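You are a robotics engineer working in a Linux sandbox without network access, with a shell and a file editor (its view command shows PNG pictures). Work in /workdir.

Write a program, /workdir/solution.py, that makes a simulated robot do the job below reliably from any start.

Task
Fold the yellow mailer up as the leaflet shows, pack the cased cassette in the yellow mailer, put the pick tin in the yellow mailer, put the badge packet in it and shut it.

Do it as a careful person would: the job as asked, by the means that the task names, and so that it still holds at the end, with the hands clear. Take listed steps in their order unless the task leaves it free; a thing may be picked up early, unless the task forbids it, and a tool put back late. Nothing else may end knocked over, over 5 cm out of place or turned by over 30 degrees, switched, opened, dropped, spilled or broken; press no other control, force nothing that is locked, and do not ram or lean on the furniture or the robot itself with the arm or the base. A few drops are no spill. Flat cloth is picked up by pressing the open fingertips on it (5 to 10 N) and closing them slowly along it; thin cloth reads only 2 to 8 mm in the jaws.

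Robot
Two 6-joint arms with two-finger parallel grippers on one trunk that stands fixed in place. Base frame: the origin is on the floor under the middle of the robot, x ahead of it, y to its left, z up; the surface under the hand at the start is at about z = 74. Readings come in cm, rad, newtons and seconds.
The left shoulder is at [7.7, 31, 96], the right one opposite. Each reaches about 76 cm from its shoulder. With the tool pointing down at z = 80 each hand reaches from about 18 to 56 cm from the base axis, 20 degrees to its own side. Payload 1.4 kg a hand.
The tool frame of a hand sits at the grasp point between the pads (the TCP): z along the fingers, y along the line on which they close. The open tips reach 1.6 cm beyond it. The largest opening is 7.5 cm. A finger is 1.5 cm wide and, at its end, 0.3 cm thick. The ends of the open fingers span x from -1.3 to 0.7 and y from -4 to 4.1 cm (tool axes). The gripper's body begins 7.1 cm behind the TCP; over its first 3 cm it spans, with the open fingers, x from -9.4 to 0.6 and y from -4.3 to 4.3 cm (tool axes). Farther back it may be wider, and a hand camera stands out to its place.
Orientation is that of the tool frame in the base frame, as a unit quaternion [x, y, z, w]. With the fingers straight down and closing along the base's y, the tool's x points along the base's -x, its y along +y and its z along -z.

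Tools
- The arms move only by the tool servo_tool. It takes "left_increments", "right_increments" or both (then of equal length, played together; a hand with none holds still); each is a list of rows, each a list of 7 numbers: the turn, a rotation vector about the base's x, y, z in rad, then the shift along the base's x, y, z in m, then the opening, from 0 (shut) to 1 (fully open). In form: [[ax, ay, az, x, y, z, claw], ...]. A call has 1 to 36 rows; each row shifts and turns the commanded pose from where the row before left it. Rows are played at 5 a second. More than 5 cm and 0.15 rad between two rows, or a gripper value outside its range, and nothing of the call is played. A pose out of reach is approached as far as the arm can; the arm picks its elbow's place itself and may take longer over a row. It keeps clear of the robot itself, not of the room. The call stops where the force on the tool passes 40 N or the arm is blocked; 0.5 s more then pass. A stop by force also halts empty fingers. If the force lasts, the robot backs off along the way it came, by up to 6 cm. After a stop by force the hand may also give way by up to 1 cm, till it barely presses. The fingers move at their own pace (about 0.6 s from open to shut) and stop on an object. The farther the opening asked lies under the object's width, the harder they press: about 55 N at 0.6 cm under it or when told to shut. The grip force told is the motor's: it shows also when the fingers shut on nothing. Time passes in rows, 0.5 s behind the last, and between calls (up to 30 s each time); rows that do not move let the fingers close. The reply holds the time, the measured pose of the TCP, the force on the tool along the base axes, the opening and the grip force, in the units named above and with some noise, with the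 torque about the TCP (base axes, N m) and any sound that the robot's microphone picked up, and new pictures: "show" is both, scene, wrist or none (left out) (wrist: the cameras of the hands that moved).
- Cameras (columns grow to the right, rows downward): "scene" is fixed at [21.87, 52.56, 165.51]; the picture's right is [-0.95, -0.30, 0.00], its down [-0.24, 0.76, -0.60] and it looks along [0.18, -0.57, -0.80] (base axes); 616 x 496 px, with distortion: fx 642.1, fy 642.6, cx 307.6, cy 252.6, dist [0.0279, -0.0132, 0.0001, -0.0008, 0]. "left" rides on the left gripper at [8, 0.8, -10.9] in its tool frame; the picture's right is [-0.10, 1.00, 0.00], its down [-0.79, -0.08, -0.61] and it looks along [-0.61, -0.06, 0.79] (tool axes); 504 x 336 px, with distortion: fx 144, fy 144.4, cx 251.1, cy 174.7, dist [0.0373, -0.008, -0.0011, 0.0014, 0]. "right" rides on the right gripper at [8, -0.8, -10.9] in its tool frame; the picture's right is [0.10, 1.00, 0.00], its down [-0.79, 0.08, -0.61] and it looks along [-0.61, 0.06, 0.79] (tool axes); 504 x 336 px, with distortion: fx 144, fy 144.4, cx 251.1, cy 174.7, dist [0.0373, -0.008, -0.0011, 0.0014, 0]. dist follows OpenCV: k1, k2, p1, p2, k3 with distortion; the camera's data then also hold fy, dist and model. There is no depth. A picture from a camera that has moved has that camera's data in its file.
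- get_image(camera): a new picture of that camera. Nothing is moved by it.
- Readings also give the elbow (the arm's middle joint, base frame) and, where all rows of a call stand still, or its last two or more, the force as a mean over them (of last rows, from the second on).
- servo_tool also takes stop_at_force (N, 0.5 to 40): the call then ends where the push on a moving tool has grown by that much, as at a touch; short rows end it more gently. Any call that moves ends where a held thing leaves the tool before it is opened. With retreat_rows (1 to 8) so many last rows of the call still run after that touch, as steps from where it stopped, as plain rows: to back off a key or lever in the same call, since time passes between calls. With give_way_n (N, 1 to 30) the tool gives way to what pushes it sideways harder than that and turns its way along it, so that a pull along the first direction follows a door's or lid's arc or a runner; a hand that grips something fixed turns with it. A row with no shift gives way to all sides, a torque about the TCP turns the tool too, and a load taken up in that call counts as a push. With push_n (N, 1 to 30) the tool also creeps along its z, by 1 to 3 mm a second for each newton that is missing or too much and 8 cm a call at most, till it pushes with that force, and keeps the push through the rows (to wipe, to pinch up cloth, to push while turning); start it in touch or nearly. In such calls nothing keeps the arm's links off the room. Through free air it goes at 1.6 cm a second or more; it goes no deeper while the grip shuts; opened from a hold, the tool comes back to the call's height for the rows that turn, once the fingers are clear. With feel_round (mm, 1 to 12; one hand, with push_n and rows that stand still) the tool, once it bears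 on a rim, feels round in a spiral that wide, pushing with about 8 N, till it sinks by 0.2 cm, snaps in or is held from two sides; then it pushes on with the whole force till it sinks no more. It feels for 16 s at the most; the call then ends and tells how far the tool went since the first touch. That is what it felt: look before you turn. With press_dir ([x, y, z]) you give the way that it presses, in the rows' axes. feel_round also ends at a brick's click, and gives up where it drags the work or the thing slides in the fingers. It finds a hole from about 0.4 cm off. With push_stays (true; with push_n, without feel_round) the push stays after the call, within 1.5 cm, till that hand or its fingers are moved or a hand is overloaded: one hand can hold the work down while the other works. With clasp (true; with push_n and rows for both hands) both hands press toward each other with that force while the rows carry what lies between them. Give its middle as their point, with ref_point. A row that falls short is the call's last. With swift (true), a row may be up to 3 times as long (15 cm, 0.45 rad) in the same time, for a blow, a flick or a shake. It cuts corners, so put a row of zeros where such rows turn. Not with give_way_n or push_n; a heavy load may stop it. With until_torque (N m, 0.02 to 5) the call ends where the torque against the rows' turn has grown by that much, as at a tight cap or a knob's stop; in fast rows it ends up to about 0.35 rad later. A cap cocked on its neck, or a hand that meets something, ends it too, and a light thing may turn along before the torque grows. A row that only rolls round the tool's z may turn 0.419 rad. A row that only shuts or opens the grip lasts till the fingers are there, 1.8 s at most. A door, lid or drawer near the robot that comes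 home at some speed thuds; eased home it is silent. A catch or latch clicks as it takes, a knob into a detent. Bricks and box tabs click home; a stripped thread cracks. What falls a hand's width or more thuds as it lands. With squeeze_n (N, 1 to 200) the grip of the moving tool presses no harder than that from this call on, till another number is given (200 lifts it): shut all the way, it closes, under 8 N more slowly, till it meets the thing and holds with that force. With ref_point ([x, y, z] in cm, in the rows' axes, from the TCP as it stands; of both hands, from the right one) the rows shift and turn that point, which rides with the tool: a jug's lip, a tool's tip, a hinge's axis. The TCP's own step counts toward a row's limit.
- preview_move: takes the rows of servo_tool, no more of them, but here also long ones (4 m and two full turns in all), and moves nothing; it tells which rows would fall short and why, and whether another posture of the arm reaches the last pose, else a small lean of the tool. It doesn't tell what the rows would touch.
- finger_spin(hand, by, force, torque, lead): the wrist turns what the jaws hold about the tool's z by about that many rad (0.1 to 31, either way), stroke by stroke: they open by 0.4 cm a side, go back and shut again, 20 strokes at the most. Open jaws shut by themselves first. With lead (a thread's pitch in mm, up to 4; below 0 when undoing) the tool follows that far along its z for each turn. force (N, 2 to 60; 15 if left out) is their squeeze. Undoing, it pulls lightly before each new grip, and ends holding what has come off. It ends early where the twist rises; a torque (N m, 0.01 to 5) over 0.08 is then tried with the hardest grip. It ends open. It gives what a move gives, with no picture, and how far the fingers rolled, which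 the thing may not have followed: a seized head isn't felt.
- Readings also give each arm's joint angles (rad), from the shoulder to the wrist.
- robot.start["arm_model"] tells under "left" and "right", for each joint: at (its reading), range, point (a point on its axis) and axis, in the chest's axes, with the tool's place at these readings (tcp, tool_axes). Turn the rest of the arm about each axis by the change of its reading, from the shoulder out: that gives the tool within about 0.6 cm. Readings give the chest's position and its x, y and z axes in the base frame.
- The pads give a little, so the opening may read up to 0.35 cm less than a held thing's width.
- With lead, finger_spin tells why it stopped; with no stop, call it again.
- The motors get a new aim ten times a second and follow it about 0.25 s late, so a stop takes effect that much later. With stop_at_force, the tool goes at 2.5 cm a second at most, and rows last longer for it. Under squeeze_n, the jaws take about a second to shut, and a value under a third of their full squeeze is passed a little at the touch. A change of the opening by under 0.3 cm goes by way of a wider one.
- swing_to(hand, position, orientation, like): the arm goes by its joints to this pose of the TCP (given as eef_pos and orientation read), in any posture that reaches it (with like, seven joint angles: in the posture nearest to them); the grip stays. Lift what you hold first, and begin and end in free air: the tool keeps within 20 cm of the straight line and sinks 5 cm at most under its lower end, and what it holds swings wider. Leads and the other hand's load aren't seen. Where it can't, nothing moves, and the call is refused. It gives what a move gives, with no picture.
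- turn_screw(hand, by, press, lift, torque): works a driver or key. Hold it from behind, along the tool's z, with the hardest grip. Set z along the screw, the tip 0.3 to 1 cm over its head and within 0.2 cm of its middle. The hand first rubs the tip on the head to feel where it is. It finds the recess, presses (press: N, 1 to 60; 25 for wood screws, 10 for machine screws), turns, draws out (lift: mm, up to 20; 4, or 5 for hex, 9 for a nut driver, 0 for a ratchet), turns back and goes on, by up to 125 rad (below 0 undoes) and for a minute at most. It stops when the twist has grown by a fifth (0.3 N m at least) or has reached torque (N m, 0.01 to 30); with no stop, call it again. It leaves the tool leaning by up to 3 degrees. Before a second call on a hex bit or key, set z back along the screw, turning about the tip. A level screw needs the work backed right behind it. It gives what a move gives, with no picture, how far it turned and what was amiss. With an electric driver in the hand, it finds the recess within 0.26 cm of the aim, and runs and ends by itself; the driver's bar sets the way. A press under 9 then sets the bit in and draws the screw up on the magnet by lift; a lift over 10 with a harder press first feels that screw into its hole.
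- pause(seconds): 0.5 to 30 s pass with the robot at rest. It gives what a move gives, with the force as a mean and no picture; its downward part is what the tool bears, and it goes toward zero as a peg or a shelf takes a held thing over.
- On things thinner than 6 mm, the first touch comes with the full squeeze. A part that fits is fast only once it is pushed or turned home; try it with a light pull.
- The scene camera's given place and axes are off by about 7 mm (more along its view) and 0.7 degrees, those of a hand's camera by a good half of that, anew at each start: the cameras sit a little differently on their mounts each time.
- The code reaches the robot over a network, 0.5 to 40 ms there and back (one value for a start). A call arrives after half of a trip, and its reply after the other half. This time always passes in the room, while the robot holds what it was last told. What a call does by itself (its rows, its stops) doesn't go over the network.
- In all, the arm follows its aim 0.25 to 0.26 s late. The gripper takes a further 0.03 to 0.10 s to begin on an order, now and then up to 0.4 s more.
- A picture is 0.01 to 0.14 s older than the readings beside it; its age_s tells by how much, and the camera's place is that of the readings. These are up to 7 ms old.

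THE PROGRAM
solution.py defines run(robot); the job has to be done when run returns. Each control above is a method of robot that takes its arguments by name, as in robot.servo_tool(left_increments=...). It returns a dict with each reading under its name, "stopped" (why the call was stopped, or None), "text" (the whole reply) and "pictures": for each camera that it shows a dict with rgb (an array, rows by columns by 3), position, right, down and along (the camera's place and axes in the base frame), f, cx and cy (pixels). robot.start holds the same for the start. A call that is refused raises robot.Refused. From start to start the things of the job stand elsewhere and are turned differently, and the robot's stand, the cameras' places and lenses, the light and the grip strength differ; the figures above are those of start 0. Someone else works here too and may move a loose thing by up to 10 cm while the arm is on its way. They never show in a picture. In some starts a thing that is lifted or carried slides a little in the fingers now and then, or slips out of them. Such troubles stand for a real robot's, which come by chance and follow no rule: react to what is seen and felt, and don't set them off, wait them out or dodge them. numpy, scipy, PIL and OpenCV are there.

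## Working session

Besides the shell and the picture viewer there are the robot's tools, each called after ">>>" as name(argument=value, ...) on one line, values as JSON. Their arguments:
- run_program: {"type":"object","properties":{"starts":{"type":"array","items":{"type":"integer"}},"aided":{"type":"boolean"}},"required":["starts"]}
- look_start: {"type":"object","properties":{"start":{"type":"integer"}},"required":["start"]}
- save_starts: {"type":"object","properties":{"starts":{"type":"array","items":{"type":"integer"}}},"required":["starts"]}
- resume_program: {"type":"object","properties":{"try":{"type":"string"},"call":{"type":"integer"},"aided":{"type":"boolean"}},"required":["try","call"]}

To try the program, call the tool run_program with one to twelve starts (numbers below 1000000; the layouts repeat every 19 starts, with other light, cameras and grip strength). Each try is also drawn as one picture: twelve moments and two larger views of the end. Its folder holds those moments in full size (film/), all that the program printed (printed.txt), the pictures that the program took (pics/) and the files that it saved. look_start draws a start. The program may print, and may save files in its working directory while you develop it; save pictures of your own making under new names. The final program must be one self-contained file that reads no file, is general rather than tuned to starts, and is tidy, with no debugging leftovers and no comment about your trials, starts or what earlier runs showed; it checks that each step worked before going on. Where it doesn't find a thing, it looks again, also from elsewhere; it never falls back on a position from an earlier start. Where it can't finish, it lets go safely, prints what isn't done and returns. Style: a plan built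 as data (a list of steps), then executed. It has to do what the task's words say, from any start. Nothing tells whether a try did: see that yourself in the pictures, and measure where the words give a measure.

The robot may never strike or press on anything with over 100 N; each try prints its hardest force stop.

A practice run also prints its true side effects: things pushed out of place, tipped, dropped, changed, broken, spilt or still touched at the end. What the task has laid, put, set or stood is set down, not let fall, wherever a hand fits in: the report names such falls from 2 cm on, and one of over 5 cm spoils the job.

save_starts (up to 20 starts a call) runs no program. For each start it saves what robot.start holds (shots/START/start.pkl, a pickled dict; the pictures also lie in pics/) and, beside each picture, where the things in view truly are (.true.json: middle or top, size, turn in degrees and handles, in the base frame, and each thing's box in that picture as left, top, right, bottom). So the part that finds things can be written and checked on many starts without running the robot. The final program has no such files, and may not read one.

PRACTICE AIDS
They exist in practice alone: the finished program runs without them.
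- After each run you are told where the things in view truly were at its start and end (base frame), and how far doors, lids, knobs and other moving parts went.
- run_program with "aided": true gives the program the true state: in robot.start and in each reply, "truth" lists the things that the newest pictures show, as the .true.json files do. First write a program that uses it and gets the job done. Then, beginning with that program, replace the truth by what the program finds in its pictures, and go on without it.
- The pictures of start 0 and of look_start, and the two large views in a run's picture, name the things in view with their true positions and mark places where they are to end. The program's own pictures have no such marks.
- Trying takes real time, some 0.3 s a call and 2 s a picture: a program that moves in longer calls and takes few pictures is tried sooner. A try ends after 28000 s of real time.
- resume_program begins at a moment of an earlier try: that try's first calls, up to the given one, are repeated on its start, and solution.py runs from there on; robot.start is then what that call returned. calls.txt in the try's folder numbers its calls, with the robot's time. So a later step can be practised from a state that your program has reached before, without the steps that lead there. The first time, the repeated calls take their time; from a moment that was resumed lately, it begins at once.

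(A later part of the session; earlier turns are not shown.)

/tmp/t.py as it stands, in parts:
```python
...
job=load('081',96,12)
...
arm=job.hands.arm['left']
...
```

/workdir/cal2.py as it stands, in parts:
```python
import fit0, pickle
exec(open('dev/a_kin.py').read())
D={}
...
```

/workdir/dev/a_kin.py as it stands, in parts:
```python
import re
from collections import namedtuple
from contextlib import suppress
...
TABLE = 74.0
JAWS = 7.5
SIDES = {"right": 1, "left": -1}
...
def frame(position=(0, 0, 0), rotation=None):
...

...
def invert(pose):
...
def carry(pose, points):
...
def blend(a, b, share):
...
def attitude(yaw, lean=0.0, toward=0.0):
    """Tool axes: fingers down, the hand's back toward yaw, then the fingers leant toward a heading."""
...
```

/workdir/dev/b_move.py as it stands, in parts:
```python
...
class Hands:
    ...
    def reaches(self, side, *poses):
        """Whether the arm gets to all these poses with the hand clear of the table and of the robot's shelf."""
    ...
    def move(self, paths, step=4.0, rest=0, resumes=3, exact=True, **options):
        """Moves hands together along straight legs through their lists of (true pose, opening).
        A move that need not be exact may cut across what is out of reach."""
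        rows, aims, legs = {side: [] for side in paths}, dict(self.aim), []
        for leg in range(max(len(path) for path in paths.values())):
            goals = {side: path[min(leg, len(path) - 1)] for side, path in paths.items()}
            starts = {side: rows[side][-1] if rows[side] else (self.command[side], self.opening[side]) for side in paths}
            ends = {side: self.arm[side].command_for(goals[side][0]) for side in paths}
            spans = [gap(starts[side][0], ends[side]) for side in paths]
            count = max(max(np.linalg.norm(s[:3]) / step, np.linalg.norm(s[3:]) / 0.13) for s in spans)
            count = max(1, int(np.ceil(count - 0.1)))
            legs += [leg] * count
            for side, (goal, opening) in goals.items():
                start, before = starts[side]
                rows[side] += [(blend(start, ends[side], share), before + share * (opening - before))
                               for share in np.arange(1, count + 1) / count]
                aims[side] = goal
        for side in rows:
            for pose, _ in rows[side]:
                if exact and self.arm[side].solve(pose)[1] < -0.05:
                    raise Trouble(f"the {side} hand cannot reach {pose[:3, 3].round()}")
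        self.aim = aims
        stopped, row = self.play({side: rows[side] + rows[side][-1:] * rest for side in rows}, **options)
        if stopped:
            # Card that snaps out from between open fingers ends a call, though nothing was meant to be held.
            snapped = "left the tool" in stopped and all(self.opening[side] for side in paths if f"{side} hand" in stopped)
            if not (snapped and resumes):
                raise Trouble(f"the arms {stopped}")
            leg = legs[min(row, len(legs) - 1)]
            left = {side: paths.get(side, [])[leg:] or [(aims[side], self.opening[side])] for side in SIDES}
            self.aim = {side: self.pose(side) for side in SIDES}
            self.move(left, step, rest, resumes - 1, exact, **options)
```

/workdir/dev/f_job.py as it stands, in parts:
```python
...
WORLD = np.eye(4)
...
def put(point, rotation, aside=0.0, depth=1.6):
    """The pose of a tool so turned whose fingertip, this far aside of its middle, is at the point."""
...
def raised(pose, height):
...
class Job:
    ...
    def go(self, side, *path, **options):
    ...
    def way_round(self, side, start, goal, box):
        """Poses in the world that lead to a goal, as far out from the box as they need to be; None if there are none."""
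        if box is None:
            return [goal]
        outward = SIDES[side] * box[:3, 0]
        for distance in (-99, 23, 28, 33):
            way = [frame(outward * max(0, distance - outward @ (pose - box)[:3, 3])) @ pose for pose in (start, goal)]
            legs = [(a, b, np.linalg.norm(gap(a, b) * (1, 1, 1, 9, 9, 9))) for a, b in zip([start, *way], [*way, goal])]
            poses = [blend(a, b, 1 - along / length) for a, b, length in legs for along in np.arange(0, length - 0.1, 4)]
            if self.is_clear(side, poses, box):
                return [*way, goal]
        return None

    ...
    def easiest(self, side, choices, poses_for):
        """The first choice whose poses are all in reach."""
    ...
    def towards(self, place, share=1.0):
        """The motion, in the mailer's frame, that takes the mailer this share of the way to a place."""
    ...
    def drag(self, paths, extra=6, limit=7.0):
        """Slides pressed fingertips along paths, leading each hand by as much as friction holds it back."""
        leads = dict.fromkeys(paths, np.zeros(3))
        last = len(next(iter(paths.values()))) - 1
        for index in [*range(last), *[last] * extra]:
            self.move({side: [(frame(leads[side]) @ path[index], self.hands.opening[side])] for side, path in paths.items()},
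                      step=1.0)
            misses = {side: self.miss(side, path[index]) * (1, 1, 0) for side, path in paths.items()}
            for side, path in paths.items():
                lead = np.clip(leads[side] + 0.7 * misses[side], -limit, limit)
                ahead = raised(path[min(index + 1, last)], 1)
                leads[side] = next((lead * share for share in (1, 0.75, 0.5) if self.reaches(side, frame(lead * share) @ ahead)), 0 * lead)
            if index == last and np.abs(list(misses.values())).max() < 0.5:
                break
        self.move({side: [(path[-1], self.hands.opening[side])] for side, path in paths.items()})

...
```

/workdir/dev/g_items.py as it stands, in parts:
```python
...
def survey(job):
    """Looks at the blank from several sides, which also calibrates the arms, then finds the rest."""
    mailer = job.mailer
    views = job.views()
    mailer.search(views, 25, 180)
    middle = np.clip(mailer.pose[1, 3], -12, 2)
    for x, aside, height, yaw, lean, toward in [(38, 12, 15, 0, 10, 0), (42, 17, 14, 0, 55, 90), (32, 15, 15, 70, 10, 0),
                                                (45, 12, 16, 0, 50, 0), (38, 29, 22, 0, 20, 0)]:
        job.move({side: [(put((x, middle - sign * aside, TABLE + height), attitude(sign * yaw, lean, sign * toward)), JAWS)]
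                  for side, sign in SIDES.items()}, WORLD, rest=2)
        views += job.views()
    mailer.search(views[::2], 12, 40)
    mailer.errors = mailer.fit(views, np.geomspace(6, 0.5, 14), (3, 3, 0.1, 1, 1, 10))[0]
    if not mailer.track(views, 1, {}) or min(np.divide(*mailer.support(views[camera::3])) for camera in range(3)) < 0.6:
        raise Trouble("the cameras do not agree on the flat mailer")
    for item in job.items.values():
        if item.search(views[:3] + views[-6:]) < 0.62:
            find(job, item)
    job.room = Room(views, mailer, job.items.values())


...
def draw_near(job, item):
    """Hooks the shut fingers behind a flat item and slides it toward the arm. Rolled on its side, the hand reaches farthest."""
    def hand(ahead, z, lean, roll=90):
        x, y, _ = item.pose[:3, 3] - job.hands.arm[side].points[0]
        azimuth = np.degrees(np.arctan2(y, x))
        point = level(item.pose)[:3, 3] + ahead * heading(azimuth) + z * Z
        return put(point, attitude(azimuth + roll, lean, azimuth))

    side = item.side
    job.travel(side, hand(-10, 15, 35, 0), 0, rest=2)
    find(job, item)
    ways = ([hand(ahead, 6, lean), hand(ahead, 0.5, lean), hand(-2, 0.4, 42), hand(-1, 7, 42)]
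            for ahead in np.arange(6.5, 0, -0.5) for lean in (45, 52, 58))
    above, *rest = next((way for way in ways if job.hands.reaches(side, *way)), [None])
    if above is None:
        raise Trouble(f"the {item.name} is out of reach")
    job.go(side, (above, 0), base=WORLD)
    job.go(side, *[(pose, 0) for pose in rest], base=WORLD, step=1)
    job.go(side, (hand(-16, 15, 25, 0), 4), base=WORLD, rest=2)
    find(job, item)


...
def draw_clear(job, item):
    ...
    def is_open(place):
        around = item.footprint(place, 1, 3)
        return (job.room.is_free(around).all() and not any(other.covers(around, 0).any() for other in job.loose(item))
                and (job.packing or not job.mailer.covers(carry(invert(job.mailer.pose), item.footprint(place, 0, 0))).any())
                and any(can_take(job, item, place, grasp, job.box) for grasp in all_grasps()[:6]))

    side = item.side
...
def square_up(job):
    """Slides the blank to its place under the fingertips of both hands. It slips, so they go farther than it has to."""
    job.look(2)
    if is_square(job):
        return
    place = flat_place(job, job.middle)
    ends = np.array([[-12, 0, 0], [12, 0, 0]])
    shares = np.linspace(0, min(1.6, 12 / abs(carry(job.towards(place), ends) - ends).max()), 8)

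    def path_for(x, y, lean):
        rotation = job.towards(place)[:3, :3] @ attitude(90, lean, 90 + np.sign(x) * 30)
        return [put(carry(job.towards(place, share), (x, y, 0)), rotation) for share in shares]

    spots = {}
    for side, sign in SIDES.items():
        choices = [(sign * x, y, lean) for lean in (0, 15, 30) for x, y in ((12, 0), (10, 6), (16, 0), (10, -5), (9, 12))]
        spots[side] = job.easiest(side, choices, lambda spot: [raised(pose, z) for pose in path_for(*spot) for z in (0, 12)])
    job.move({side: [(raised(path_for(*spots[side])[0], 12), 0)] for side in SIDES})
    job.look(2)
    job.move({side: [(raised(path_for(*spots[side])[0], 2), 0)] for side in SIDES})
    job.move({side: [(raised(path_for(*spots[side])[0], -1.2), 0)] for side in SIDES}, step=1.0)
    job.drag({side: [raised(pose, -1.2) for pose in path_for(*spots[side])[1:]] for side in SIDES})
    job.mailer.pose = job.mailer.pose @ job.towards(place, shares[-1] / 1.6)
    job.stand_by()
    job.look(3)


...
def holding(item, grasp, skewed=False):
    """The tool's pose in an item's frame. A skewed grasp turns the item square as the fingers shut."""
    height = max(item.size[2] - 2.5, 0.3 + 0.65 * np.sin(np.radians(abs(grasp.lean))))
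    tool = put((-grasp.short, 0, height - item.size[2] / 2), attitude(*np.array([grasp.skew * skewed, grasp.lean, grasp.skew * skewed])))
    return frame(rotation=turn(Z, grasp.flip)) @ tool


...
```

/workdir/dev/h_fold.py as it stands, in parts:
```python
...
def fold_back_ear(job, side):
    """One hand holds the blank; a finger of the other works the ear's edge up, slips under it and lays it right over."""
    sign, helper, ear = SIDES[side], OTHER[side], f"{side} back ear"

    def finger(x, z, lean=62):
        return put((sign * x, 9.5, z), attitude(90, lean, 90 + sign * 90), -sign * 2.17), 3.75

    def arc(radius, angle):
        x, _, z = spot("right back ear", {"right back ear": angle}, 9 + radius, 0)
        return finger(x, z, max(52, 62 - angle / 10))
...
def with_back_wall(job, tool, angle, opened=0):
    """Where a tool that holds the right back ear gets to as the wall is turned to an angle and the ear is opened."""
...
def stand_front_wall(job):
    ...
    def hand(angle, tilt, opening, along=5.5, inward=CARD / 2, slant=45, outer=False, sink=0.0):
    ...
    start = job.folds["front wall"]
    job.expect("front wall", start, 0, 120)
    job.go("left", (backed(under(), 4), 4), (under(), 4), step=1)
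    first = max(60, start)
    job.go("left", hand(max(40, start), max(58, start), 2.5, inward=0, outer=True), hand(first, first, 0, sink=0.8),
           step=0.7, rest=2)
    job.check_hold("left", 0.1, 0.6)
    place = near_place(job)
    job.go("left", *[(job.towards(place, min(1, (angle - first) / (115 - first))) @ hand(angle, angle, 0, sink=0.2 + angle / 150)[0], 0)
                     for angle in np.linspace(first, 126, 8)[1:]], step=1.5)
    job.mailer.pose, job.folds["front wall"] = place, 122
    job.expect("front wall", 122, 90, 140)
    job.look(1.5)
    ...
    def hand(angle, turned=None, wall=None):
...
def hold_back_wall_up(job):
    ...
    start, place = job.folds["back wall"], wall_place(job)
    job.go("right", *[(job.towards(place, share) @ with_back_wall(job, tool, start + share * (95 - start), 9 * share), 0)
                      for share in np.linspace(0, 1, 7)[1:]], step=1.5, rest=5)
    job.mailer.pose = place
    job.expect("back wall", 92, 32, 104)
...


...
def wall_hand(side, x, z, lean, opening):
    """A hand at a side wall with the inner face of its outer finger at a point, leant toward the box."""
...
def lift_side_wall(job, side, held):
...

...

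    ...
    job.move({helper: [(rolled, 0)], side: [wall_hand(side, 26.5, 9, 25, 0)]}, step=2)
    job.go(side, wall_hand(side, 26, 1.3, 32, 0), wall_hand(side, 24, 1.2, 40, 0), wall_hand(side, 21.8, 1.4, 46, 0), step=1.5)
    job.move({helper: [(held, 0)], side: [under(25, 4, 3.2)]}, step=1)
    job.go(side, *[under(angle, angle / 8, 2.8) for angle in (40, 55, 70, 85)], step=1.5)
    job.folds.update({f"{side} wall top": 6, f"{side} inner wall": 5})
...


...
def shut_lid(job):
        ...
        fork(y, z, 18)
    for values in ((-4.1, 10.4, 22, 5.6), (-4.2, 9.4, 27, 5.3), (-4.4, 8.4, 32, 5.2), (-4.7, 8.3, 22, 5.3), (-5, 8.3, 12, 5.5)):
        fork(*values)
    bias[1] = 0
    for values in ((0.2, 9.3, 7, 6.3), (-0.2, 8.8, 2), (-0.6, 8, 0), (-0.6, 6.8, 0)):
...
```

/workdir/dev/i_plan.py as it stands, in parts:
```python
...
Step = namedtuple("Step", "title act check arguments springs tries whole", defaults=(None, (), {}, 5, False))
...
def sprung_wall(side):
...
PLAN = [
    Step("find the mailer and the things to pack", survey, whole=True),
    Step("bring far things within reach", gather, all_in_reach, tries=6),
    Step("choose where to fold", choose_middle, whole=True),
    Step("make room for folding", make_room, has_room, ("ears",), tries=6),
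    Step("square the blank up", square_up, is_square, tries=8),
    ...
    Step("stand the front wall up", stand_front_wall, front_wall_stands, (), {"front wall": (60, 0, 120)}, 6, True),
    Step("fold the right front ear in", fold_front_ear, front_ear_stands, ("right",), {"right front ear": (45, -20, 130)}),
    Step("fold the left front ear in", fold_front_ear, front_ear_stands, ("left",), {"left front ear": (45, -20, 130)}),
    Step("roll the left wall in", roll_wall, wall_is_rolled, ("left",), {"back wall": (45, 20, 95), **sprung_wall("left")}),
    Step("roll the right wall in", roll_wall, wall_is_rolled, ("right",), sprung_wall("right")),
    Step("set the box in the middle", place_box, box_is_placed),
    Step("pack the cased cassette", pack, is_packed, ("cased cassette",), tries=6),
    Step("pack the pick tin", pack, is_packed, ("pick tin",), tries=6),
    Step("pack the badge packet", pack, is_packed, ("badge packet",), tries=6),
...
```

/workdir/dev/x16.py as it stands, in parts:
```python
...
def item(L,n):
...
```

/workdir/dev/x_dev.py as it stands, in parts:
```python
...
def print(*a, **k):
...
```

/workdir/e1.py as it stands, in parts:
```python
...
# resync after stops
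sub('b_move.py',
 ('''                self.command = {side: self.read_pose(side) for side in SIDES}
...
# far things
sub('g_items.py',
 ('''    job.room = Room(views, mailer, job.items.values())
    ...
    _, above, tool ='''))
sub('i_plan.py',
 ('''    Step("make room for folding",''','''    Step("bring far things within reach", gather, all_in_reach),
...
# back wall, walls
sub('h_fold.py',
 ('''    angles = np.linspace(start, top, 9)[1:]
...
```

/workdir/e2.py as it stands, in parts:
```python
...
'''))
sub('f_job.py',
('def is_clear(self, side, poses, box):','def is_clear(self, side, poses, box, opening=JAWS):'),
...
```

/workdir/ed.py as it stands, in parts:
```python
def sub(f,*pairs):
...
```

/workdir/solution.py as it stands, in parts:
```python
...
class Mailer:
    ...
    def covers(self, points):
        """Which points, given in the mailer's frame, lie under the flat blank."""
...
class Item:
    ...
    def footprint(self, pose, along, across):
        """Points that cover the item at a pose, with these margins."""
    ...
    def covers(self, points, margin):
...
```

```bash
cd /workdir && cp solution.py /tmp/before.py && cp -r dev /workdir/dev_ctx18_backup && python3 - <<'EOF'
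exec(open('/workdir/ed.py').read())
sub('a_kin.py',("import re\nfrom collections", '"""Folds the yellow mailer up, packs the cassette, the tin and the packet in it and shuts it.\n\nThe mailer is followed as a model of hinged panels that is fitted to the pictures. PLAN, at the end, lists the steps,\neach with its check."""\nimport re\nfrom collections'))
sub('b_move.py',
("""            starts = {side: rows[side][-1] if rows[side] else (self.command[side], self.opening[side]) for side in paths}
""","""            starts = {side: rows[side][-1] if rows[side] else (self.command[side], self.opening[side])
                      for side in paths}
"""),
("""            snapped = "left the tool" in stopped and all(self.opening[side] for side in paths if f"{side} hand" in stopped)
""","""            snapped = "left the tool" in stopped and all(self.opening[side] for side in paths
                                                         if f"{side} hand" in stopped)
"""))
sub('f_job.py',
('''"""Poses in the world that lead to a goal, as far out from the box as they need to be; None if there are none."""''','''"""Poses in the world that lead to a goal, as far out from the box as need be; None if there are none."""'''),
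("""            poses = [blend(a, b, 1 - along / length) for a, b, length in legs for along in np.arange(0, length - 0.1, 4)]
""","""            poses = [blend(a, b, 1 - along / length)
                     for a, b, length in legs for along in np.arange(0, length - 0.1, 4)]
"""),
("""            self.move({side: [(frame(leads[side]) @ path[index], self.hands.opening[side])] for side, path in paths.items()},
                      step=1.0)
""","""            self.move({side: [(frame(leads[side]) @ path[index], self.hands.opening[side])]
                       for side, path in paths.items()}, step=1.0)
"""),
("""                leads[side] = next((lead * share for share in (1, 0.75, 0.5) if self.reaches(side, frame(lead * share) @ ahead)), 0 * lead)
""","""                leads[side] = next((lead * share for share in (1, 0.75, 0.5)
                                    if self.reaches(side, frame(lead * share) @ ahead)), 0 * lead)
"""))
sub('g_items.py',
("""    for x, aside, height, yaw, lean, toward in [(38, 12, 15, 0, 10, 0), (42, 17, 14, 0, 55, 90), (32, 15, 15, 70, 10, 0),
                                                (45, 12, 16, 0, 50, 0), (38, 29, 22, 0, 20, 0)]:
        job.move({side: [(put((x, middle - sign * aside, TABLE + height), attitude(sign * yaw, lean, sign * toward)), JAWS)]
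                  for side, sign in SIDES.items()}, WORLD, rest=2)
""","""    for x, aside, height, yaw, lean, toward in [(38, 12, 15, 0, 10, 0), (42, 17, 14, 0, 55, 90),
                                                (32, 15, 15, 70, 10, 0), (45, 12, 16, 0, 50, 0),
                                                (38, 29, 22, 0, 20, 0)]:
        job.move({side: [(put((x, middle - sign * aside, TABLE + height), attitude(sign * yaw, lean, sign * toward)),
                          JAWS)] for side, sign in SIDES.items()}, WORLD, rest=2)
"""),
('''"""Hooks the shut fingers behind a flat item and slides it toward the arm. Rolled on its side, the hand reaches farthest."""''','''"""Hooks the shut fingers behind a flat item and slides it toward the arm.
    Rolled on its side, the hand reaches farthest."""'''),
("""                and (job.packing or not job.mailer.covers(carry(invert(job.mailer.pose), item.footprint(place, 0, 0))).any())
""","""                and (job.packing
                     or not job.mailer.covers(carry(invert(job.mailer.pose), item.footprint(place, 0, 0))).any())
"""),
("""        choices = [(sign * x, y, lean) for lean in (0, 15, 30) for x, y in ((12, 0), (10, 6), (16, 0), (10, -5), (9, 12))]
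        spots[side] = job.easiest(side, choices, lambda spot: [raised(pose, z) for pose in path_for(*spot) for z in (0, 12)])
""","""        choices = [(sign * x, y, lean)
                   for lean in (0, 15, 30) for x, y in ((12, 0), (10, 6), (16, 0), (10, -5), (9, 12))]
        spots[side] = job.easiest(side, choices,
                                  lambda spot: [raised(pose, z) for pose in path_for(*spot) for z in (0, 12)])
"""),
("""    tool = put((-grasp.short, 0, height - item.size[2] / 2), attitude(*np.array([grasp.skew * skewed, grasp.lean, grasp.skew * skewed])))
""","""    skew = grasp.skew * skewed
    tool = put((-grasp.short, 0, height - item.size[2] / 2), attitude(skew, grasp.lean, skew))
"""))
sub('h_fold.py',
('''"""One hand holds the blank; a finger of the other works the ear's edge up, slips under it and lays it right over."""''','''"""One hand holds the blank; a finger of the other works the ear's edge up, slips under it and lays it over."""'''),
("""    job.go("left", *[(job.towards(place, min(1, (angle - first) / (115 - first))) @ hand(angle, angle, 0, sink=0.2 + angle / 150)[0], 0)
""","""    job.go("left", *[(job.towards(place, min(1, (angle - first) / (115 - first)))
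                      @ hand(angle, angle, 0, sink=0.2 + angle / 150)[0], 0)
"""),
("""    job.go("right", *[(job.towards(place, share) @ with_back_wall(job, tool, start + share * (95 - start), 9 * share), 0)
""","""    job.go("right", *[(job.towards(place, share)
                       @ with_back_wall(job, tool, start + share * (95 - start), 9 * share), 0)
"""),
("""    job.go(side, wall_hand(side, 26, 1.3, 32, 0), wall_hand(side, 24, 1.2, 40, 0), wall_hand(side, 21.8, 1.4, 46, 0), step=1.5)
""","""    job.go(side, wall_hand(side, 26, 1.3, 32, 0), wall_hand(side, 24, 1.2, 40, 0), wall_hand(side, 21.8, 1.4, 46, 0),
           step=1.5)
"""),
("""    for values in ((-4.1, 10.4, 22, 5.6), (-4.2, 9.4, 27, 5.3), (-4.4, 8.4, 32, 5.2), (-4.7, 8.3, 22, 5.3), (-5, 8.3, 12, 5.5)):
""","""    for values in ((-4.1, 10.4, 22, 5.6), (-4.2, 9.4, 27, 5.3), (-4.4, 8.4, 32, 5.2), (-4.7, 8.3, 22, 5.3),
                   (-5, 8.3, 12, 5.5)):
"""))
sub('i_plan.py',
("""    Step("fold the right front ear in", fold_front_ear, front_ear_stands, ("right",), {"right front ear": (45, -20, 130)}),
    Step("fold the left front ear in", fold_front_ear, front_ear_stands, ("left",), {"left front ear": (45, -20, 130)}),
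    Step("roll the left wall in", roll_wall, wall_is_rolled, ("left",), {"back wall": (45, 20, 95), **sprung_wall("left")}),
""","""    Step("fold the right front ear in", fold_front_ear, front_ear_stands, ("right",),
         {"right front ear": (45, -20, 130)}),
    Step("fold the left front ear in", fold_front_ear, front_ear_stands, ("left",),
         {"left front ear": (45, -20, 130)}),
    Step("roll the left wall in", roll_wall, wall_is_rolled, ("left",),
         {"back wall": (45, 20, 95), **sprung_wall("left")}),
"""))
EOF
./mk.sh; awk 'length>120 {print FNR": "$0}' solution.py; python3 - <<'EOF'
import ast,difflib
a=ast.unparse(ast.parse(open('/tmp/before.py').read())).splitlines()
b=ast.unparse(ast.parse(open('/workdir/solution.py').read())).splitlines()
print("\n".join(l for l in difflib.unified_diff(a,b,n=0,lineterm='')))
EOF
grep -n "def attitude" -A8 solution.py; grep -n "open(\|import \|print(" solution.py
```

```text
--- 
+++ 
@@ -0,0 +1,4 @@
+"""Folds the yellow mailer up, packs the cassette, the tin and the packet in it and shuts it.
+
+The mailer is followed as a model of hinged panels that is fitted to the pictures. PLAN, at the end, lists the steps,
+each with its check."""
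@@ -883 +887 @@
-        """Poses in the world that lead to a goal, as far out from the box as they need to be; None if there are none."""
+        """Poses in the world that lead to a goal, as far out from the box as need be; None if there are none."""
@@ -991 +995,2 @@
-    """Hooks the shut fingers behind a flat item and slides it toward the arm. Rolled on its side, the hand reaches farthest."""
+    """Hooks the shut fingers behind a flat item and slides it toward the arm.
+    Rolled on its side, the hand reaches farthest."""
@@ -1160 +1165,2 @@
-    tool = put((-grasp.short, 0, height - item.size[2] / 2), attitude(*np.array([grasp.skew * skewed, grasp.lean, grasp.skew * skewed])))
+    skew = grasp.skew * skewed
+    tool = put((-grasp.short, 0, height - item.size[2] / 2), attitude(skew, grasp.lean, skew))
@@ -1348 +1354 @@
-    """One hand holds the blank; a finger of the other works the ear's edge up, slips under it and lays it right over."""
+    """One hand holds the blank; a finger of the other works the ear's edge up, slips under it and lays it over."""
101:def attitude(yaw, lean=0.0, toward=0.0):
102-    """Tool axes: fingers down, the hand's back toward yaw, then the fingers leant toward a heading."""
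103-    return turn(heading(toward - 90), lean) @ turn(Z, yaw) @ np.diag([-1.0, 1.0, -1.0])
104-
105-
106-# ---------------------------------------------------------------- arm model
107-
108-class Kinematics:
109-    """An arm's chain, with small unknown errors at every link and at the camera's mount."""
5:import re
6:from collections import namedtuple
7:from contextlib import suppress
8:from itertools import islice, product
10:import cv2
11:import numpy as np
12:from scipy.spatial.transform import Rotation
727:    def footprint(self, pose, along, across):
867:        nearest, self.right, _ = np.vstack([item.footprint(item.pose, 0.3, 0.3) for item in items]).min(0)
1163:    def is_open(place):
1164:        around = item.footprint(place, 1, 3)
1167:                     or not job.mailer.covers(carry(invert(job.mailer.pose), item.footprint(place, 0, 0))).any())
1172:    ways = (way_to(shift, lean) for shift in shifts if is_open(frame(shift) @ item.pose) for lean in (25, 40, 0, -28))
1230:             and (barred(job, item, middle, [stage])(item.footprint(item.pose, margin, margin))
1346:    return ((item.size[2] > 3 or job.room.is_free(item.footprint(pose, -2, 1.3)).all())
1458:            fingers = item.footprint(place, 0.5, 2)
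1459:            if (job.room.is_free(fingers).all() and item.footprint(place, 0, 0)[:, 1].min() > job.room.right
1461:                    and not is_barred(item.footprint(place, 1.2, 1.2)) and can_pack(job, item, place, 1.2, skews=[0])):
2200:        print(f"Trouble while letting go: {trouble}.")
2211:            print(f"Trouble ({step.title}): {trouble}.")
2215:        print(f"Not yet done: {step.title}.")
2223:            print("Not done: " + "; ".join(rest.title for rest in PLAN[index:]) + ".")
2225:    print("The mailer is folded, packed and shut.")
```

>>> run_program(starts=[200,201,202,203,204,205,206,207,208,209,210,211])

```text
start 200: the program ran to its end; ended at 438 s after 452 calls; force stops 5, the hardest at 44 N; side effects: none; picture: runs/094_start200/film.png
truly, at the start (base frame, cm): yellow mailer middle [27.3, 4.9, 74.1], turned -65.0 degrees; cased cassette middle [43.7, -29.6, 77.4], turned -3.0 degrees; yellow mailer inside top [27.6, 5.1, 74.3], turned -65.0 degrees; pick tin middle [49.7, 34.9, 74.8], turned -50.0 degrees; badge packet middle [34.1, 32.8, 74.8], turned -130.0 degrees; yellow mailer left back ear middle [30.9, 19.5, 74.1], turned to 0.0 degrees (shut 90.0, open 0.0); yellow mailer right front ear middle [23.6, -9.6, 74.1], turned to -0.0 degrees (shut 90.0, open 0.0); yellow mailer right outer wall middle [32.7, -6.9, 74.1], turned to -0.0 degrees (shut 90.0, open 0.0); yellow mailer left lid wing middle [39.9, 22.8, 74.1], turned to 0.0 degrees (shut 90.0, open 0.0); yellow mailer right wall top middle [34.4, -10.5, 74.1], turned to 0.0 degrees (shut 90.0, open 0.0); yellow mailer front wall middle [18.6, 0.9, 74.1], turned to -0.0 degrees (shut 90.0, open 0.0); yellow mailer right inner wall middle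 [36.1, -14.0, 74.1], turned to 0.0 degrees (shut 90.0, open 0.0); yellow mailer left outer wall middle [21.8, 16.7, 74.1], turned to -0.0 degrees (shut 90.0, open 0.0); yellow mailer left wall top middle [20.2, 20.4, 74.1], turned to 0.0 degrees (shut 90.0, open 0.0); yellow mailer back wall middle [36.0, 9.0, 74.1], turned to -0.0 degrees (shut 90.0, open 0.0); yellow mailer right back ear middle [40.7, -1.7, 74.1], turned to 0.0 degrees (shut 90.0, open 0.0)
truly, at the end (base frame, cm): yellow mailer middle [32.6, 0.3, 74.2], turned -92.0 degrees; cased cassette middle [48.8, -27.8, 77.4], turned 1.0 degrees; yellow mailer inside top [33.0, 0.2, 74.3], turned -92.0 degrees; pick tin middle [49.7, 34.9, 74.8], turned -50.0 degrees; badge packet middle [34.6, 34.1, 74.8], turned 180.0 degrees; yellow mailer right back ear middle [40.7, -9.1, 77.7], turned to 89.4 degrees (shut 90.0, open 0.0); yellow mailer left inner wall middle [33.5, 21.1, 74.2], turned to 0.0 degrees (shut 90.0, open 0.0); yellow mailer right wall top middle [31.9, -16.7, 74.2], turned to 0.4 degrees (shut 90.0, open 0.0); yellow mailer right inner wall middle [31.7, -20.6, 74.2], turned to -0.1 degrees (shut 90.0, open 0.0); yellow mailer right outer wall middle [32.1, -12.7, 74.2], turned to 0.0 degrees (shut 90.0, open 0.0); yellow mailer left wall top middle [33.3, 17.2, 74.2], turned to -0.1 degrees (shut 90.0, open 0.0); yellow mailer left outer wall middle [33.2, 13.2, 74.2], turned to 0.0 degrees (shut 90.0, open 0.0); yellow mailer left back ear middle [41.4, 8.9, 77.7], turned to 89.4 degrees (shut 90.0, open 0.0); yellow mailer right front ear middle [22.8, -11.0, 74.8], turned to 0.1 degrees (shut 90.0, open 0.0); yellow mailer right lid wing middle [50.5, -11.4, 77.9], turned to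 0.1 degrees (shut 90.0, open 0.0); yellow mailer left front ear middle [23.8, 12.3, 74.8], turned to 0.4 degrees (shut 90.0, open 0.0)
truly, parts that move: yellow mailer left back ear turns from 90 (shut) to 0 (open) degrees: 0 at the start, 0 to 172 on the way, 89.4 at the end; yellow mailer right front ear turns from 90 (shut) to 0 (open) degrees: -0 at the start, -0 to 0.2 on the way, 0.1 at the end; yellow mailer right outer wall turns from 90 (shut) to 0 (open) degrees: -0 at the start, -0.1 to 0.5 on the way, 0 at the end; yellow mailer left lid wing turns from 90 (shut) to 0 (open) degrees: 0 at the start, 0 to 0.1 on the way, 0.1 at the end; yellow mailer right wall top turns from 90 (shut) to 0 (open) degrees: 0 at the start, 0 to 0.7 on the way, 0.4 at the end; yellow mailer front wall turns from 90 (shut) to 0 (open) degrees: -0 at the start, -0 to 45.6 on the way, 10.6 at the end; yellow mailer right inner wall turns from 90 (shut) to 0 (open) degrees: 0 at the start, -0.1 to 0 on the way, -0.1 at the end; yellow mailer left outer wall turns from 90 (shut) to 0 (open) degrees: -0 at the start, -0 to 5.2 on the way, 0 at the end
Not yet done: square the blank up.
Not yet done: square the blank up.
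Not yet done: square the blank up.
Not yet done: square the blank up.
Not yet done: square the blank up.
Not yet done: square the blank up.
Not yet done: square the blank up.
Trouble (crease the front wall): the arms stopped in row 5 (left hand): the force on the tool passed its limit at 40 N (the readings are from after the stop); the commanded pose is now the measured one.
Not yet done: crease the front wall.
Trouble (crease the front wall): the arms stopped in row 16 (left hand): the force on the tool passed its limit at 44 N (the readings are from after the stop); the commanded pose is now the measured one.
Not yet done: crease the front wall.
Trouble (crease the front wall): the arms stopped in row 18 (left hand): the force on the tool passed its limit at 42 N (the readings are from after the stop); the commanded pose is now the measured one.
Not yet done: crease the front wall.
Trouble (crease the front wall): the arms stopped in row 5 (left hand): the force on the tool passed its limit at 43 N (the readings are from after the stop); the commanded pose is now the measured one.
Not yet done: crease the front wall.
Trouble (crease the front wall): the arms stopped in row 5 (left hand): the force on the tool passed its limit at 40 N (the readings are from after the stop); the commanded pose is now the measured one.
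Not yet done: crease the front wall.
Not done: crease the front wall; bend the back wall further; raise the back wall halfway; stand the front wall up; fold the right front ear in; fold the left front ear in; roll the left wall in; roll the right wall in; set the box in the middle; pack the cased cassette; pack the pick tin; pack the badge packet; crease the tuck flap; fold the lid's wings in; shut the lid; press the lid home.

start 201: the program ran to its end; ended at 692 s after 568 calls; force stops 0; side effects: none; picture: runs/094_start201/film.png
truly, at the start (base frame, cm): yellow mailer middle [36.1, -6.6, 74.1], turned -104.0 degrees; cased cassette middle [48.9, -35.2, 77.4], turned -15.0 degrees; yellow mailer inside top [36.5, -6.6, 74.3], turned -104.0 degrees; pick tin middle [42.4, 25.5, 74.8], turned -108.0 degrees; badge packet middle [32.8, 20.9, 74.8], turned 57.0 degrees; yellow mailer right outer wall middle [33.0, -19.2, 74.1], turned to -0.0 degrees (shut 90.0, open 0.0); yellow plug middle [27.4, 46.8, 74.6], turned 0.0 degrees; yellow mailer right wall top middle [32.1, -23.1, 74.1], turned to 0.0 degrees (shut 90.0, open 0.0); yellow mailer right back ear middle [42.5, -20.1, 74.1], turned to 0.0 degrees (shut 90.0, open 0.0); blue plug middle [30.4, 42.7, 74.6], turned 0.0 degrees; red plug middle [24.4, 47.1, 74.6], turned 0.0 degrees; modular synthesiser middle [43.3, 61.5, 77.1], turned -90.0 degrees; purple plug middle [33.4, 41.1, 74.6], turned 0.0 degrees; yellow mailer right inner wall middle [31.2, -26.9, 74.1], turned to 0.0 degrees (shut 90.0, open 0.0); yellow mailer right front ear middle [24.2, -15.7, 74.1], turned to -0.0 degrees (shut 90.0, open 0.0); yellow mailer back wall middle [45.4, -8.8, 74.1], turned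 to -0.0 degrees (shut 90.0, open 0.0)
truly, at the end (base frame, cm): yellow mailer left wall top middle [36.9, 7.6, 81.5], turned to 86.7 degrees (shut 90.0, open 0.0); yellow mailer right wall top middle [36.9, -10.5, 81.5], turned to 88.4 degrees (shut 90.0, open 0.0); yellow mailer left front ear middle [33.4, 7.6, 77.9], turned to 89.5 degrees (shut 90.0, open 0.0); yellow mailer left outer wall middle [36.9, 7.9, 77.8], turned to 89.6 degrees (shut 90.0, open 0.0); yellow mailer left lid wing middle [37.9, 6.8, 78.6], turned to 89.2 degrees (shut 90.0, open 0.0); yellow mailer left inner wall middle [36.9, 7.2, 77.9], turned to 92.7 degrees (shut 90.0, open 0.0); yellow mailer right front ear middle [33.4, -10.4, 77.9], turned to 89.5 degrees (shut 90.0, open 0.0); yellow mailer right outer wall middle [36.9, -10.8, 77.8], turned to 89.6 degrees (shut 90.0, open 0.0); yellow mailer right inner wall middle [36.9, -10.1, 77.9], turned to 91.1 degrees (shut 90.0, open 0.0); yellow mailer right lid wing middle [37.9, -9.7, 78.6], turned to 89.2 degrees (shut 90.0, open 0.0); yellow mailer lid middle [37.8, -1.4, 81.3], turned to 96.7 degrees (shut 90.0, open 0.0); yellow mailer tuck flap middle [31.7, -1.4, 77.9], turned to 82.1 degrees (shut 90.0, open 0.0); yellow mailer front wall middle [30.7, -1.4, 77.8], turned to 85.1 degrees (shut 90.0, open 0.0); yellow mailer back wall middle [43.2, -1.4, 77.8], turned to 84.6 degrees (shut 90.0, open 0.0); purple plug middle [33.4, 41.1, 74.6], turned 0.0 degrees; blue plug middle [30.4, 42.7, 74.6], turned 0.0 degrees
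truly, parts that move: yellow mailer right outer wall turns from 90 (shut) to 0 (open) degrees: -0 at the start, -0.2 to 90.4 on the way, 89.6 at the end; yellow mailer right wall top turns from 90 (shut) to 0 (open) degrees: 0 at the start, -0.1 to 90.6 on the way, 88.4 at the end; yellow mailer right back ear turns from 90 (shut) to 0 (open) degrees: 0 at the start, 0 to 172 on the way, 89.5 at the end; yellow mailer right inner wall turns from 90 (shut) to 0 (open) degrees: 0 at the start, -0.1 to 120.1 on the way, 91.1 at the end; yellow mailer right front ear turns from 90 (shut) to 0 (open) degrees: -0 at the start, -19.5 to 164.1 on the way, 89.5 at the end; yellow mailer back wall turns from 90 (shut) to 0 (open) degrees: -0 at the start, -0 to 92.3 on the way, 84.6 at the end; yellow mailer left outer wall turns from 90 (shut) to 0 (open) degrees: -0 at the start, -0.1 to 90.4 on the way, 89.6 at the end; yellow mailer left wall top turns from 90 (shut) to 0 (open) degrees: 0 at the start, -0.2 to 98.7 on the way, 86.7 at the end
The mailer is folded, packed and shut.

start 202: the program ran to its end; ended at 748 s after 607 calls; force stops 1, the hardest at 40 N; side effects: none; picture: runs/094_start202/film.png
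truly, at the start (base frame, cm): yellow mailer middle [34.1, -0.6, 74.1], turned -107.0 degrees; cased cassette middle [41.4, -32.4, 77.4], turned -41.0 degrees; yellow mailer inside top [34.5, -0.8, 74.3], turned -107.0 degrees; pick tin middle [59.6, 20.8, 74.8], turned 5.0 degrees; badge packet middle [48.0, 32.3, 74.8], turned 97.0 degrees; yellow plug middle [27.4, 51.8, 74.6], turned 0.0 degrees; yellow mailer right back ear middle [39.6, -14.6, 74.1], turned to 0.0 degrees (shut 90.0, open 0.0); blue plug middle [30.4, 47.7, 74.6], turned 0.0 degrees; red plug middle [24.4, 52.1, 74.6], turned 0.0 degrees; yellow mailer right outer wall middle [30.2, -13.1, 74.1], turned to -0.0 degrees (shut 90.0, open 0.0); yellow mailer right wall top middle [29.1, -16.9, 74.1], turned to 0.0 degrees (shut 90.0, open 0.0); purple plug middle [33.4, 46.1, 74.6], turned 0.0 degrees; yellow mailer right inner wall middle [27.9, -20.6, 74.1], turned to 0.0 degrees (shut 90.0, open 0.0); yellow mailer right lid wing middle [48.9, -16.7, 74.1], turned to 0.0 degrees (shut 90.0, open 0.0); modular synthesiser middle [43.3, 66.5, 77.1], turned -90.0 degrees; yellow mailer back wall middle [43.2, -3.5, 74.1], turned to -0.0 degrees (shut 90.0, open 0.0)
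truly, at the end (base frame, cm): yellow mailer left wall top middle [37.9, 7.5, 81.5], turned to 86.2 degrees (shut 90.0, open 0.0); yellow mailer right wall top middle [37.9, -10.5, 81.5], turned to 87.3 degrees (shut 90.0, open 0.0); yellow mailer left front ear middle [34.4, 7.5, 77.8], turned to 89.5 degrees (shut 90.0, open 0.0); yellow mailer left outer wall middle [37.9, 7.8, 77.8], turned to 89.6 degrees (shut 90.0, open 0.0); yellow mailer left lid wing middle [38.7, 6.7, 78.5], turned to 89.2 degrees (shut 90.0, open 0.0); yellow mailer left inner wall middle [37.9, 7.1, 77.9], turned to 93.2 degrees (shut 90.0, open 0.0); yellow mailer right front ear middle [34.4, -10.5, 77.8], turned to 89.5 degrees (shut 90.0, open 0.0); yellow mailer right outer wall middle [37.9, -10.9, 77.8], turned to 89.6 degrees (shut 90.0, open 0.0); yellow mailer right lid wing middle [38.7, -9.8, 78.5], turned to 89.2 degrees (shut 90.0, open 0.0); yellow mailer right inner wall middle [37.9, -10.2, 77.9], turned to 92.2 degrees (shut 90.0, open 0.0); yellow mailer lid middle [38.7, -1.5, 81.3], turned to 96.3 degrees (shut 90.0, open 0.0); yellow mailer tuck flap middle [32.6, -1.5, 77.8], turned to 82.7 degrees (shut 90.0, open 0.0); yellow mailer front wall middle [31.8, -1.5, 77.8], turned to 86.6 degrees (shut 90.0, open 0.0); yellow mailer back wall middle [44.1, -1.5, 77.8], turned to 85.2 degrees (shut 90.0, open 0.0); purple plug middle [33.4, 46.1, 74.6], turned 0.0 degrees; blue plug middle [30.4, 47.7, 74.6], turned 0.0 degrees
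truly, parts that move: yellow mailer right back ear turns from 90 (shut) to 0 (open) degrees: 0 at the start, 0 to 172 on the way, 89.5 at the end; yellow mailer right outer wall turns from 90 (shut) to 0 (open) degrees: -0 at the start, -0.3 to 90.4 on the way, 89.6 at the end; yellow mailer right wall top turns from 90 (shut) to 0 (open) degrees: 0 at the start, -0.5 to 91.3 on the way, 87.3 at the end; yellow mailer right inner wall turns from 90 (shut) to 0 (open) degrees: 0 at the start, -0.1 to 120.6 on the way, 92.2 at the end; yellow mailer right lid wing turns from 90 (shut) to 0 (open) degrees: 0 at the start, 0 to 92.9 on the way, 89.2 at the end; yellow mailer back wall turns from 90 (shut) to 0 (open) degrees: -0 at the start, -0 to 92.3 on the way, 85.2 at the end; yellow mailer left outer wall turns from 90 (shut) to 0 (open) degrees: -0 at the start, -0.2 to 90.4 on the way, 89.6 at the end; yellow mailer left wall top turns from 90 (shut) to 0 (open) degrees: 0 at the start, -0.1 to 91.6 on the way, 86.2 at the end
Trouble (stand the front wall up): the arms stopped in row 3 (right hand): the force on the tool passed its limit at 40 N (the readings are from after the stop); the commanded pose is now the measured one.
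Not yet done: stand the front wall up.
Trouble (stand the front wall up): the left fingers read 0.0 cm.
Not yet done: stand the front wall up.
Trouble (stand the front wall up): the left fingers read 0.0 cm.
Not yet done: stand the front wall up.
Trouble (stand the front wall up): the left fingers read 0.0 cm.
Not yet done: stand the front wall up.
The mailer is folded, packed and shut.

start 203: the program ran to its end; ended at 690 s after 567 calls; force stops 0; side effects: none; picture: runs/094_start203/film.png
truly, at the start (base frame, cm): yellow mailer middle [28.2, 2.4, 74.1], turned -107.0 degrees; cased cassette middle [47.6, -38.7, 77.4], turned -3.0 degrees; yellow mailer inside top [28.6, 2.3, 74.3], turned -107.0 degrees; pick tin middle [50.4, 20.3, 74.8], turned -64.0 degrees; badge packet middle [21.9, 33.7, 74.8], turned 34.0 degrees; yellow mailer left inner wall middle [34.4, 22.4, 74.1], turned to 0.0 degrees (shut 90.0, open 0.0); yellow mailer right back ear middle [33.7, -11.5, 74.1], turned to 0.0 degrees (shut 90.0, open 0.0); yellow mailer left wall top middle [33.3, 18.6, 74.1], turned to 0.0 degrees (shut 90.0, open 0.0); yellow mailer left outer wall middle [32.1, 14.8, 74.1], turned to -0.0 degrees (shut 90.0, open 0.0); yellow mailer right outer wall middle [24.3, -10.0, 74.1], turned to -0.0 degrees (shut 90.0, open 0.0); yellow mailer right wall top middle [23.1, -13.8, 74.1], turned to 0.0 degrees (shut 90.0, open 0.0); yellow mailer back wall middle [37.3, -0.5, 74.1], turned to -0.0 degrees (shut 90.0, open 0.0); yellow mailer right lid wing middle [43.0, -13.7, 74.1], turned to 0.0 degrees (shut 90.0, open 0.0); yellow mailer left front ear middle [22.7, 16.3, 74.1], turned to -0.0 degrees (shut 90.0, open 0.0); yellow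 mailer right inner wall middle [22.0, -17.6, 74.1], turned to 0.0 degrees (shut 90.0, open 0.0); yellow mailer left back ear middle [40.7, 10.7, 74.1], turned to 0.0 degrees (shut 90.0, open 0.0)
truly, at the end (base frame, cm): yellow mailer left wall top middle [38.1, 7.6, 81.5], turned to 85.2 degrees (shut 90.0, open 0.0); yellow mailer right wall top middle [37.6, -10.5, 81.5], turned to 87.8 degrees (shut 90.0, open 0.0); yellow mailer left front ear middle [34.5, 7.7, 77.9], turned to 89.5 degrees (shut 90.0, open 0.0); yellow mailer left outer wall middle [38.1, 7.9, 77.8], turned to 89.6 degrees (shut 90.0, open 0.0); yellow mailer left inner wall middle [38.1, 7.2, 77.9], turned to 94.3 degrees (shut 90.0, open 0.0); yellow mailer left lid wing middle [38.9, 6.8, 78.6], turned to 89.2 degrees (shut 90.0, open 0.0); yellow mailer right front ear middle [34.1, -10.4, 77.9], turned to 89.5 degrees (shut 90.0, open 0.0); yellow mailer right outer wall middle [37.6, -10.8, 77.8], turned to 89.6 degrees (shut 90.0, open 0.0); yellow mailer right lid wing middle [38.5, -9.7, 78.6], turned to 89.2 degrees (shut 90.0, open 0.0); yellow mailer right inner wall middle [37.6, -10.1, 77.9], turned to 91.6 degrees (shut 90.0, open 0.0); yellow mailer lid middle [38.7, -1.5, 81.3], turned to 96.6 degrees (shut 90.0, open 0.0); yellow mailer tuck flap middle [32.6, -1.3, 77.9], turned to 82.3 degrees (shut 90.0, open 0.0); yellow mailer front wall middle [31.7, -1.3, 77.8], turned to 85.5 degrees (shut 90.0, open 0.0); yellow mailer back wall middle [44.1, -1.6, 77.8], turned to 84.7 degrees (shut 90.0, open 0.0); purple plug middle [28.4, 41.1, 74.6], turned 0.0 degrees; blue plug middle [25.4, 42.7, 74.6], turned 0.0 degrees
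truly, parts that move: yellow mailer left inner wall turns from 90 (shut) to 0 (open) degrees: 0 at the start, 0 to 120 on the way, 94.3 at the end; yellow mailer right back ear turns from 90 (shut) to 0 (open) degrees: 0 at the start, 0 to 172 on the way, 89.5 at the end; yellow mailer left wall top turns from 90 (shut) to 0 (open) degrees: 0 at the start, -0.2 to 98.7 on the way, 85.2 at the end; yellow mailer left outer wall turns from 90 (shut) to 0 (open) degrees: -0 at the start, -0 to 90.4 on the way, 89.6 at the end; yellow mailer right outer wall turns from 90 (shut) to 0 (open) degrees: -0 at the start, -0 to 90.4 on the way, 89.6 at the end; yellow mailer right wall top turns from 90 (shut) to 0 (open) degrees: 0 at the start, 0 to 90.3 on the way, 87.8 at the end; yellow mailer back wall turns from 90 (shut) to 0 (open) degrees: -0 at the start, -0 to 92.1 on the way, 84.7 at the end; yellow mailer right lid wing turns from 90 (shut) to 0 (open) degrees: 0 at the start, 0 to 91.9 on the way, 89.2 at the end
Trouble (make room for folding): the left fingers read 0.0 cm.
Not yet done: make room for folding.
Not yet done: square the blank up.
The mailer is folded, packed and shut.

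start 204: the program ran to its end; ended at 856 s after 740 calls; force stops 0; side effects: none; picture: runs/094_start204/film.png
truly, at the start (base frame, cm): yellow mailer middle [44.2, -7.7, 74.1], turned -109.0 degrees; cased cassette middle [47.1, -42.4, 77.4], turned -21.0 degrees; yellow mailer inside top [44.6, -7.8, 74.3], turned -109.0 degrees; pick tin middle [69.8, 14.3, 74.8], turned 36.0 degrees; badge packet middle [51.2, 26.2, 74.8], turned 70.0 degrees; red plug middle [34.4, 42.1, 74.6], turned 0.0 degrees; yellow plug middle [37.4, 41.8, 74.6], turned 0.0 degrees; blue plug middle [40.4, 37.7, 74.6], turned 0.0 degrees; yellow mailer right front ear middle [31.5, -15.7, 74.1], turned to -0.0 degrees (shut 90.0, open 0.0); purple plug middle [43.4, 36.1, 74.6], turned 0.0 degrees; modular synthesiser middle [53.3, 56.5, 77.1], turned -90.0 degrees; yellow mailer right outer wall middle [40.0, -20.0, 74.1], turned to -0.0 degrees (shut 90.0, open 0.0); yellow mailer right wall top middle [38.7, -23.8, 74.1], turned to 0.0 degrees (shut 90.0, open 0.0); yellow mailer right inner wall middle [37.4, -27.5, 74.1], turned to 0.0 degrees (shut 90.0, open 0.0); yellow mailer front wall middle [35.2, -4.6, 74.1], turned to -0.0 degrees (shut 90.0, open 0.0); yellow mailer right back ear middle [49.3, -21.8, 74.1], turned to 0.0 degrees (shut 90.0, open 0.0)
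truly, at the end (base frame, cm): yellow mailer left wall top middle [37.3, 7.4, 81.5], turned to 86.1 degrees (shut 90.0, open 0.0); yellow mailer left front ear middle [33.7, 7.2, 77.9], turned to 89.5 degrees (shut 90.0, open 0.0); yellow mailer right wall top middle [38.4, -10.6, 81.5], turned to 88.2 degrees (shut 90.0, open 0.0); yellow mailer left outer wall middle [37.3, 7.7, 77.8], turned to 89.6 degrees (shut 90.0, open 0.0); yellow mailer left lid wing middle [38.2, 6.7, 78.6], turned to 89.2 degrees (shut 90.0, open 0.0); yellow mailer left inner wall middle [37.3, 7.0, 77.9], turned to 93.3 degrees (shut 90.0, open 0.0); yellow mailer right front ear middle [34.8, -10.8, 77.9], turned to 89.5 degrees (shut 90.0, open 0.0); yellow mailer right outer wall middle [38.4, -10.9, 77.8], turned to 89.6 degrees (shut 90.0, open 0.0); yellow mailer right inner wall middle [38.4, -10.2, 77.9], turned to 91.3 degrees (shut 90.0, open 0.0); yellow mailer right lid wing middle [39.3, -9.8, 78.6], turned to 89.2 degrees (shut 90.0, open 0.0); yellow mailer lid middle [38.7, -1.5, 81.3], turned to 96.4 degrees (shut 90.0, open 0.0); yellow mailer tuck flap middle [32.6, -1.9, 77.9], turned to 82.4 degrees (shut 90.0, open 0.0); yellow mailer front wall middle [31.6, -2.0, 77.7], turned to 83.9 degrees (shut 90.0, open 0.0); yellow mailer back wall middle [44.1, -1.2, 77.8], turned to 84.8 degrees (shut 90.0, open 0.0); purple plug middle [43.4, 36.1, 74.6], turned 0.0 degrees; blue plug middle [40.4, 37.7, 74.6], turned 0.0 degrees
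truly, parts that move: yellow mailer right front ear turns from 90 (shut) to 0 (open) degrees: -0 at the start, -20.8 to 164.4 on the way, 89.5 at the end; yellow mailer right outer wall turns from 90 (shut) to 0 (open) degrees: -0 at the start, -0.1 to 90.4 on the way, 89.6 at the end; yellow mailer right wall top turns from 90 (shut) to 0 (open) degrees: 0 at the start, -0.2 to 92.9 on the way, 88.2 at the end; yellow mailer right inner wall turns from 90 (shut) to 0 (open) degrees: 0 at the start, -0.1 to 119.1 on the way, 91.3 at the end; yellow mailer front wall turns from 90 (shut) to 0 (open) degrees: -0 at the start, -0 to 144.1 on the way, 83.9 at the end; yellow mailer right back ear turns from 90 (shut) to 0 (open) degrees: 0 at the start, 0 to 172 on the way, 89.5 at the end; yellow mailer left front ear turns from 90 (shut) to 0 (open) degrees: -0 at the start, -20.8 to 162.6 on the way, 89.5 at the end; yellow mailer left outer wall turns from 90 (shut) to 0 (open) degrees: -0 at the start, -0.1 to 90.4 on the way, 89.6 at the end
Not yet done: square the blank up.
Trouble (fold the right back ear): the finger does not get under the right back ear.
Not yet done: fold the right back ear.
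Trouble (fold the right back ear): the finger does not get under the right back ear.
Not yet done: fold the right back ear.
Trouble (fold the right back ear): the finger does not get under the right back ear.
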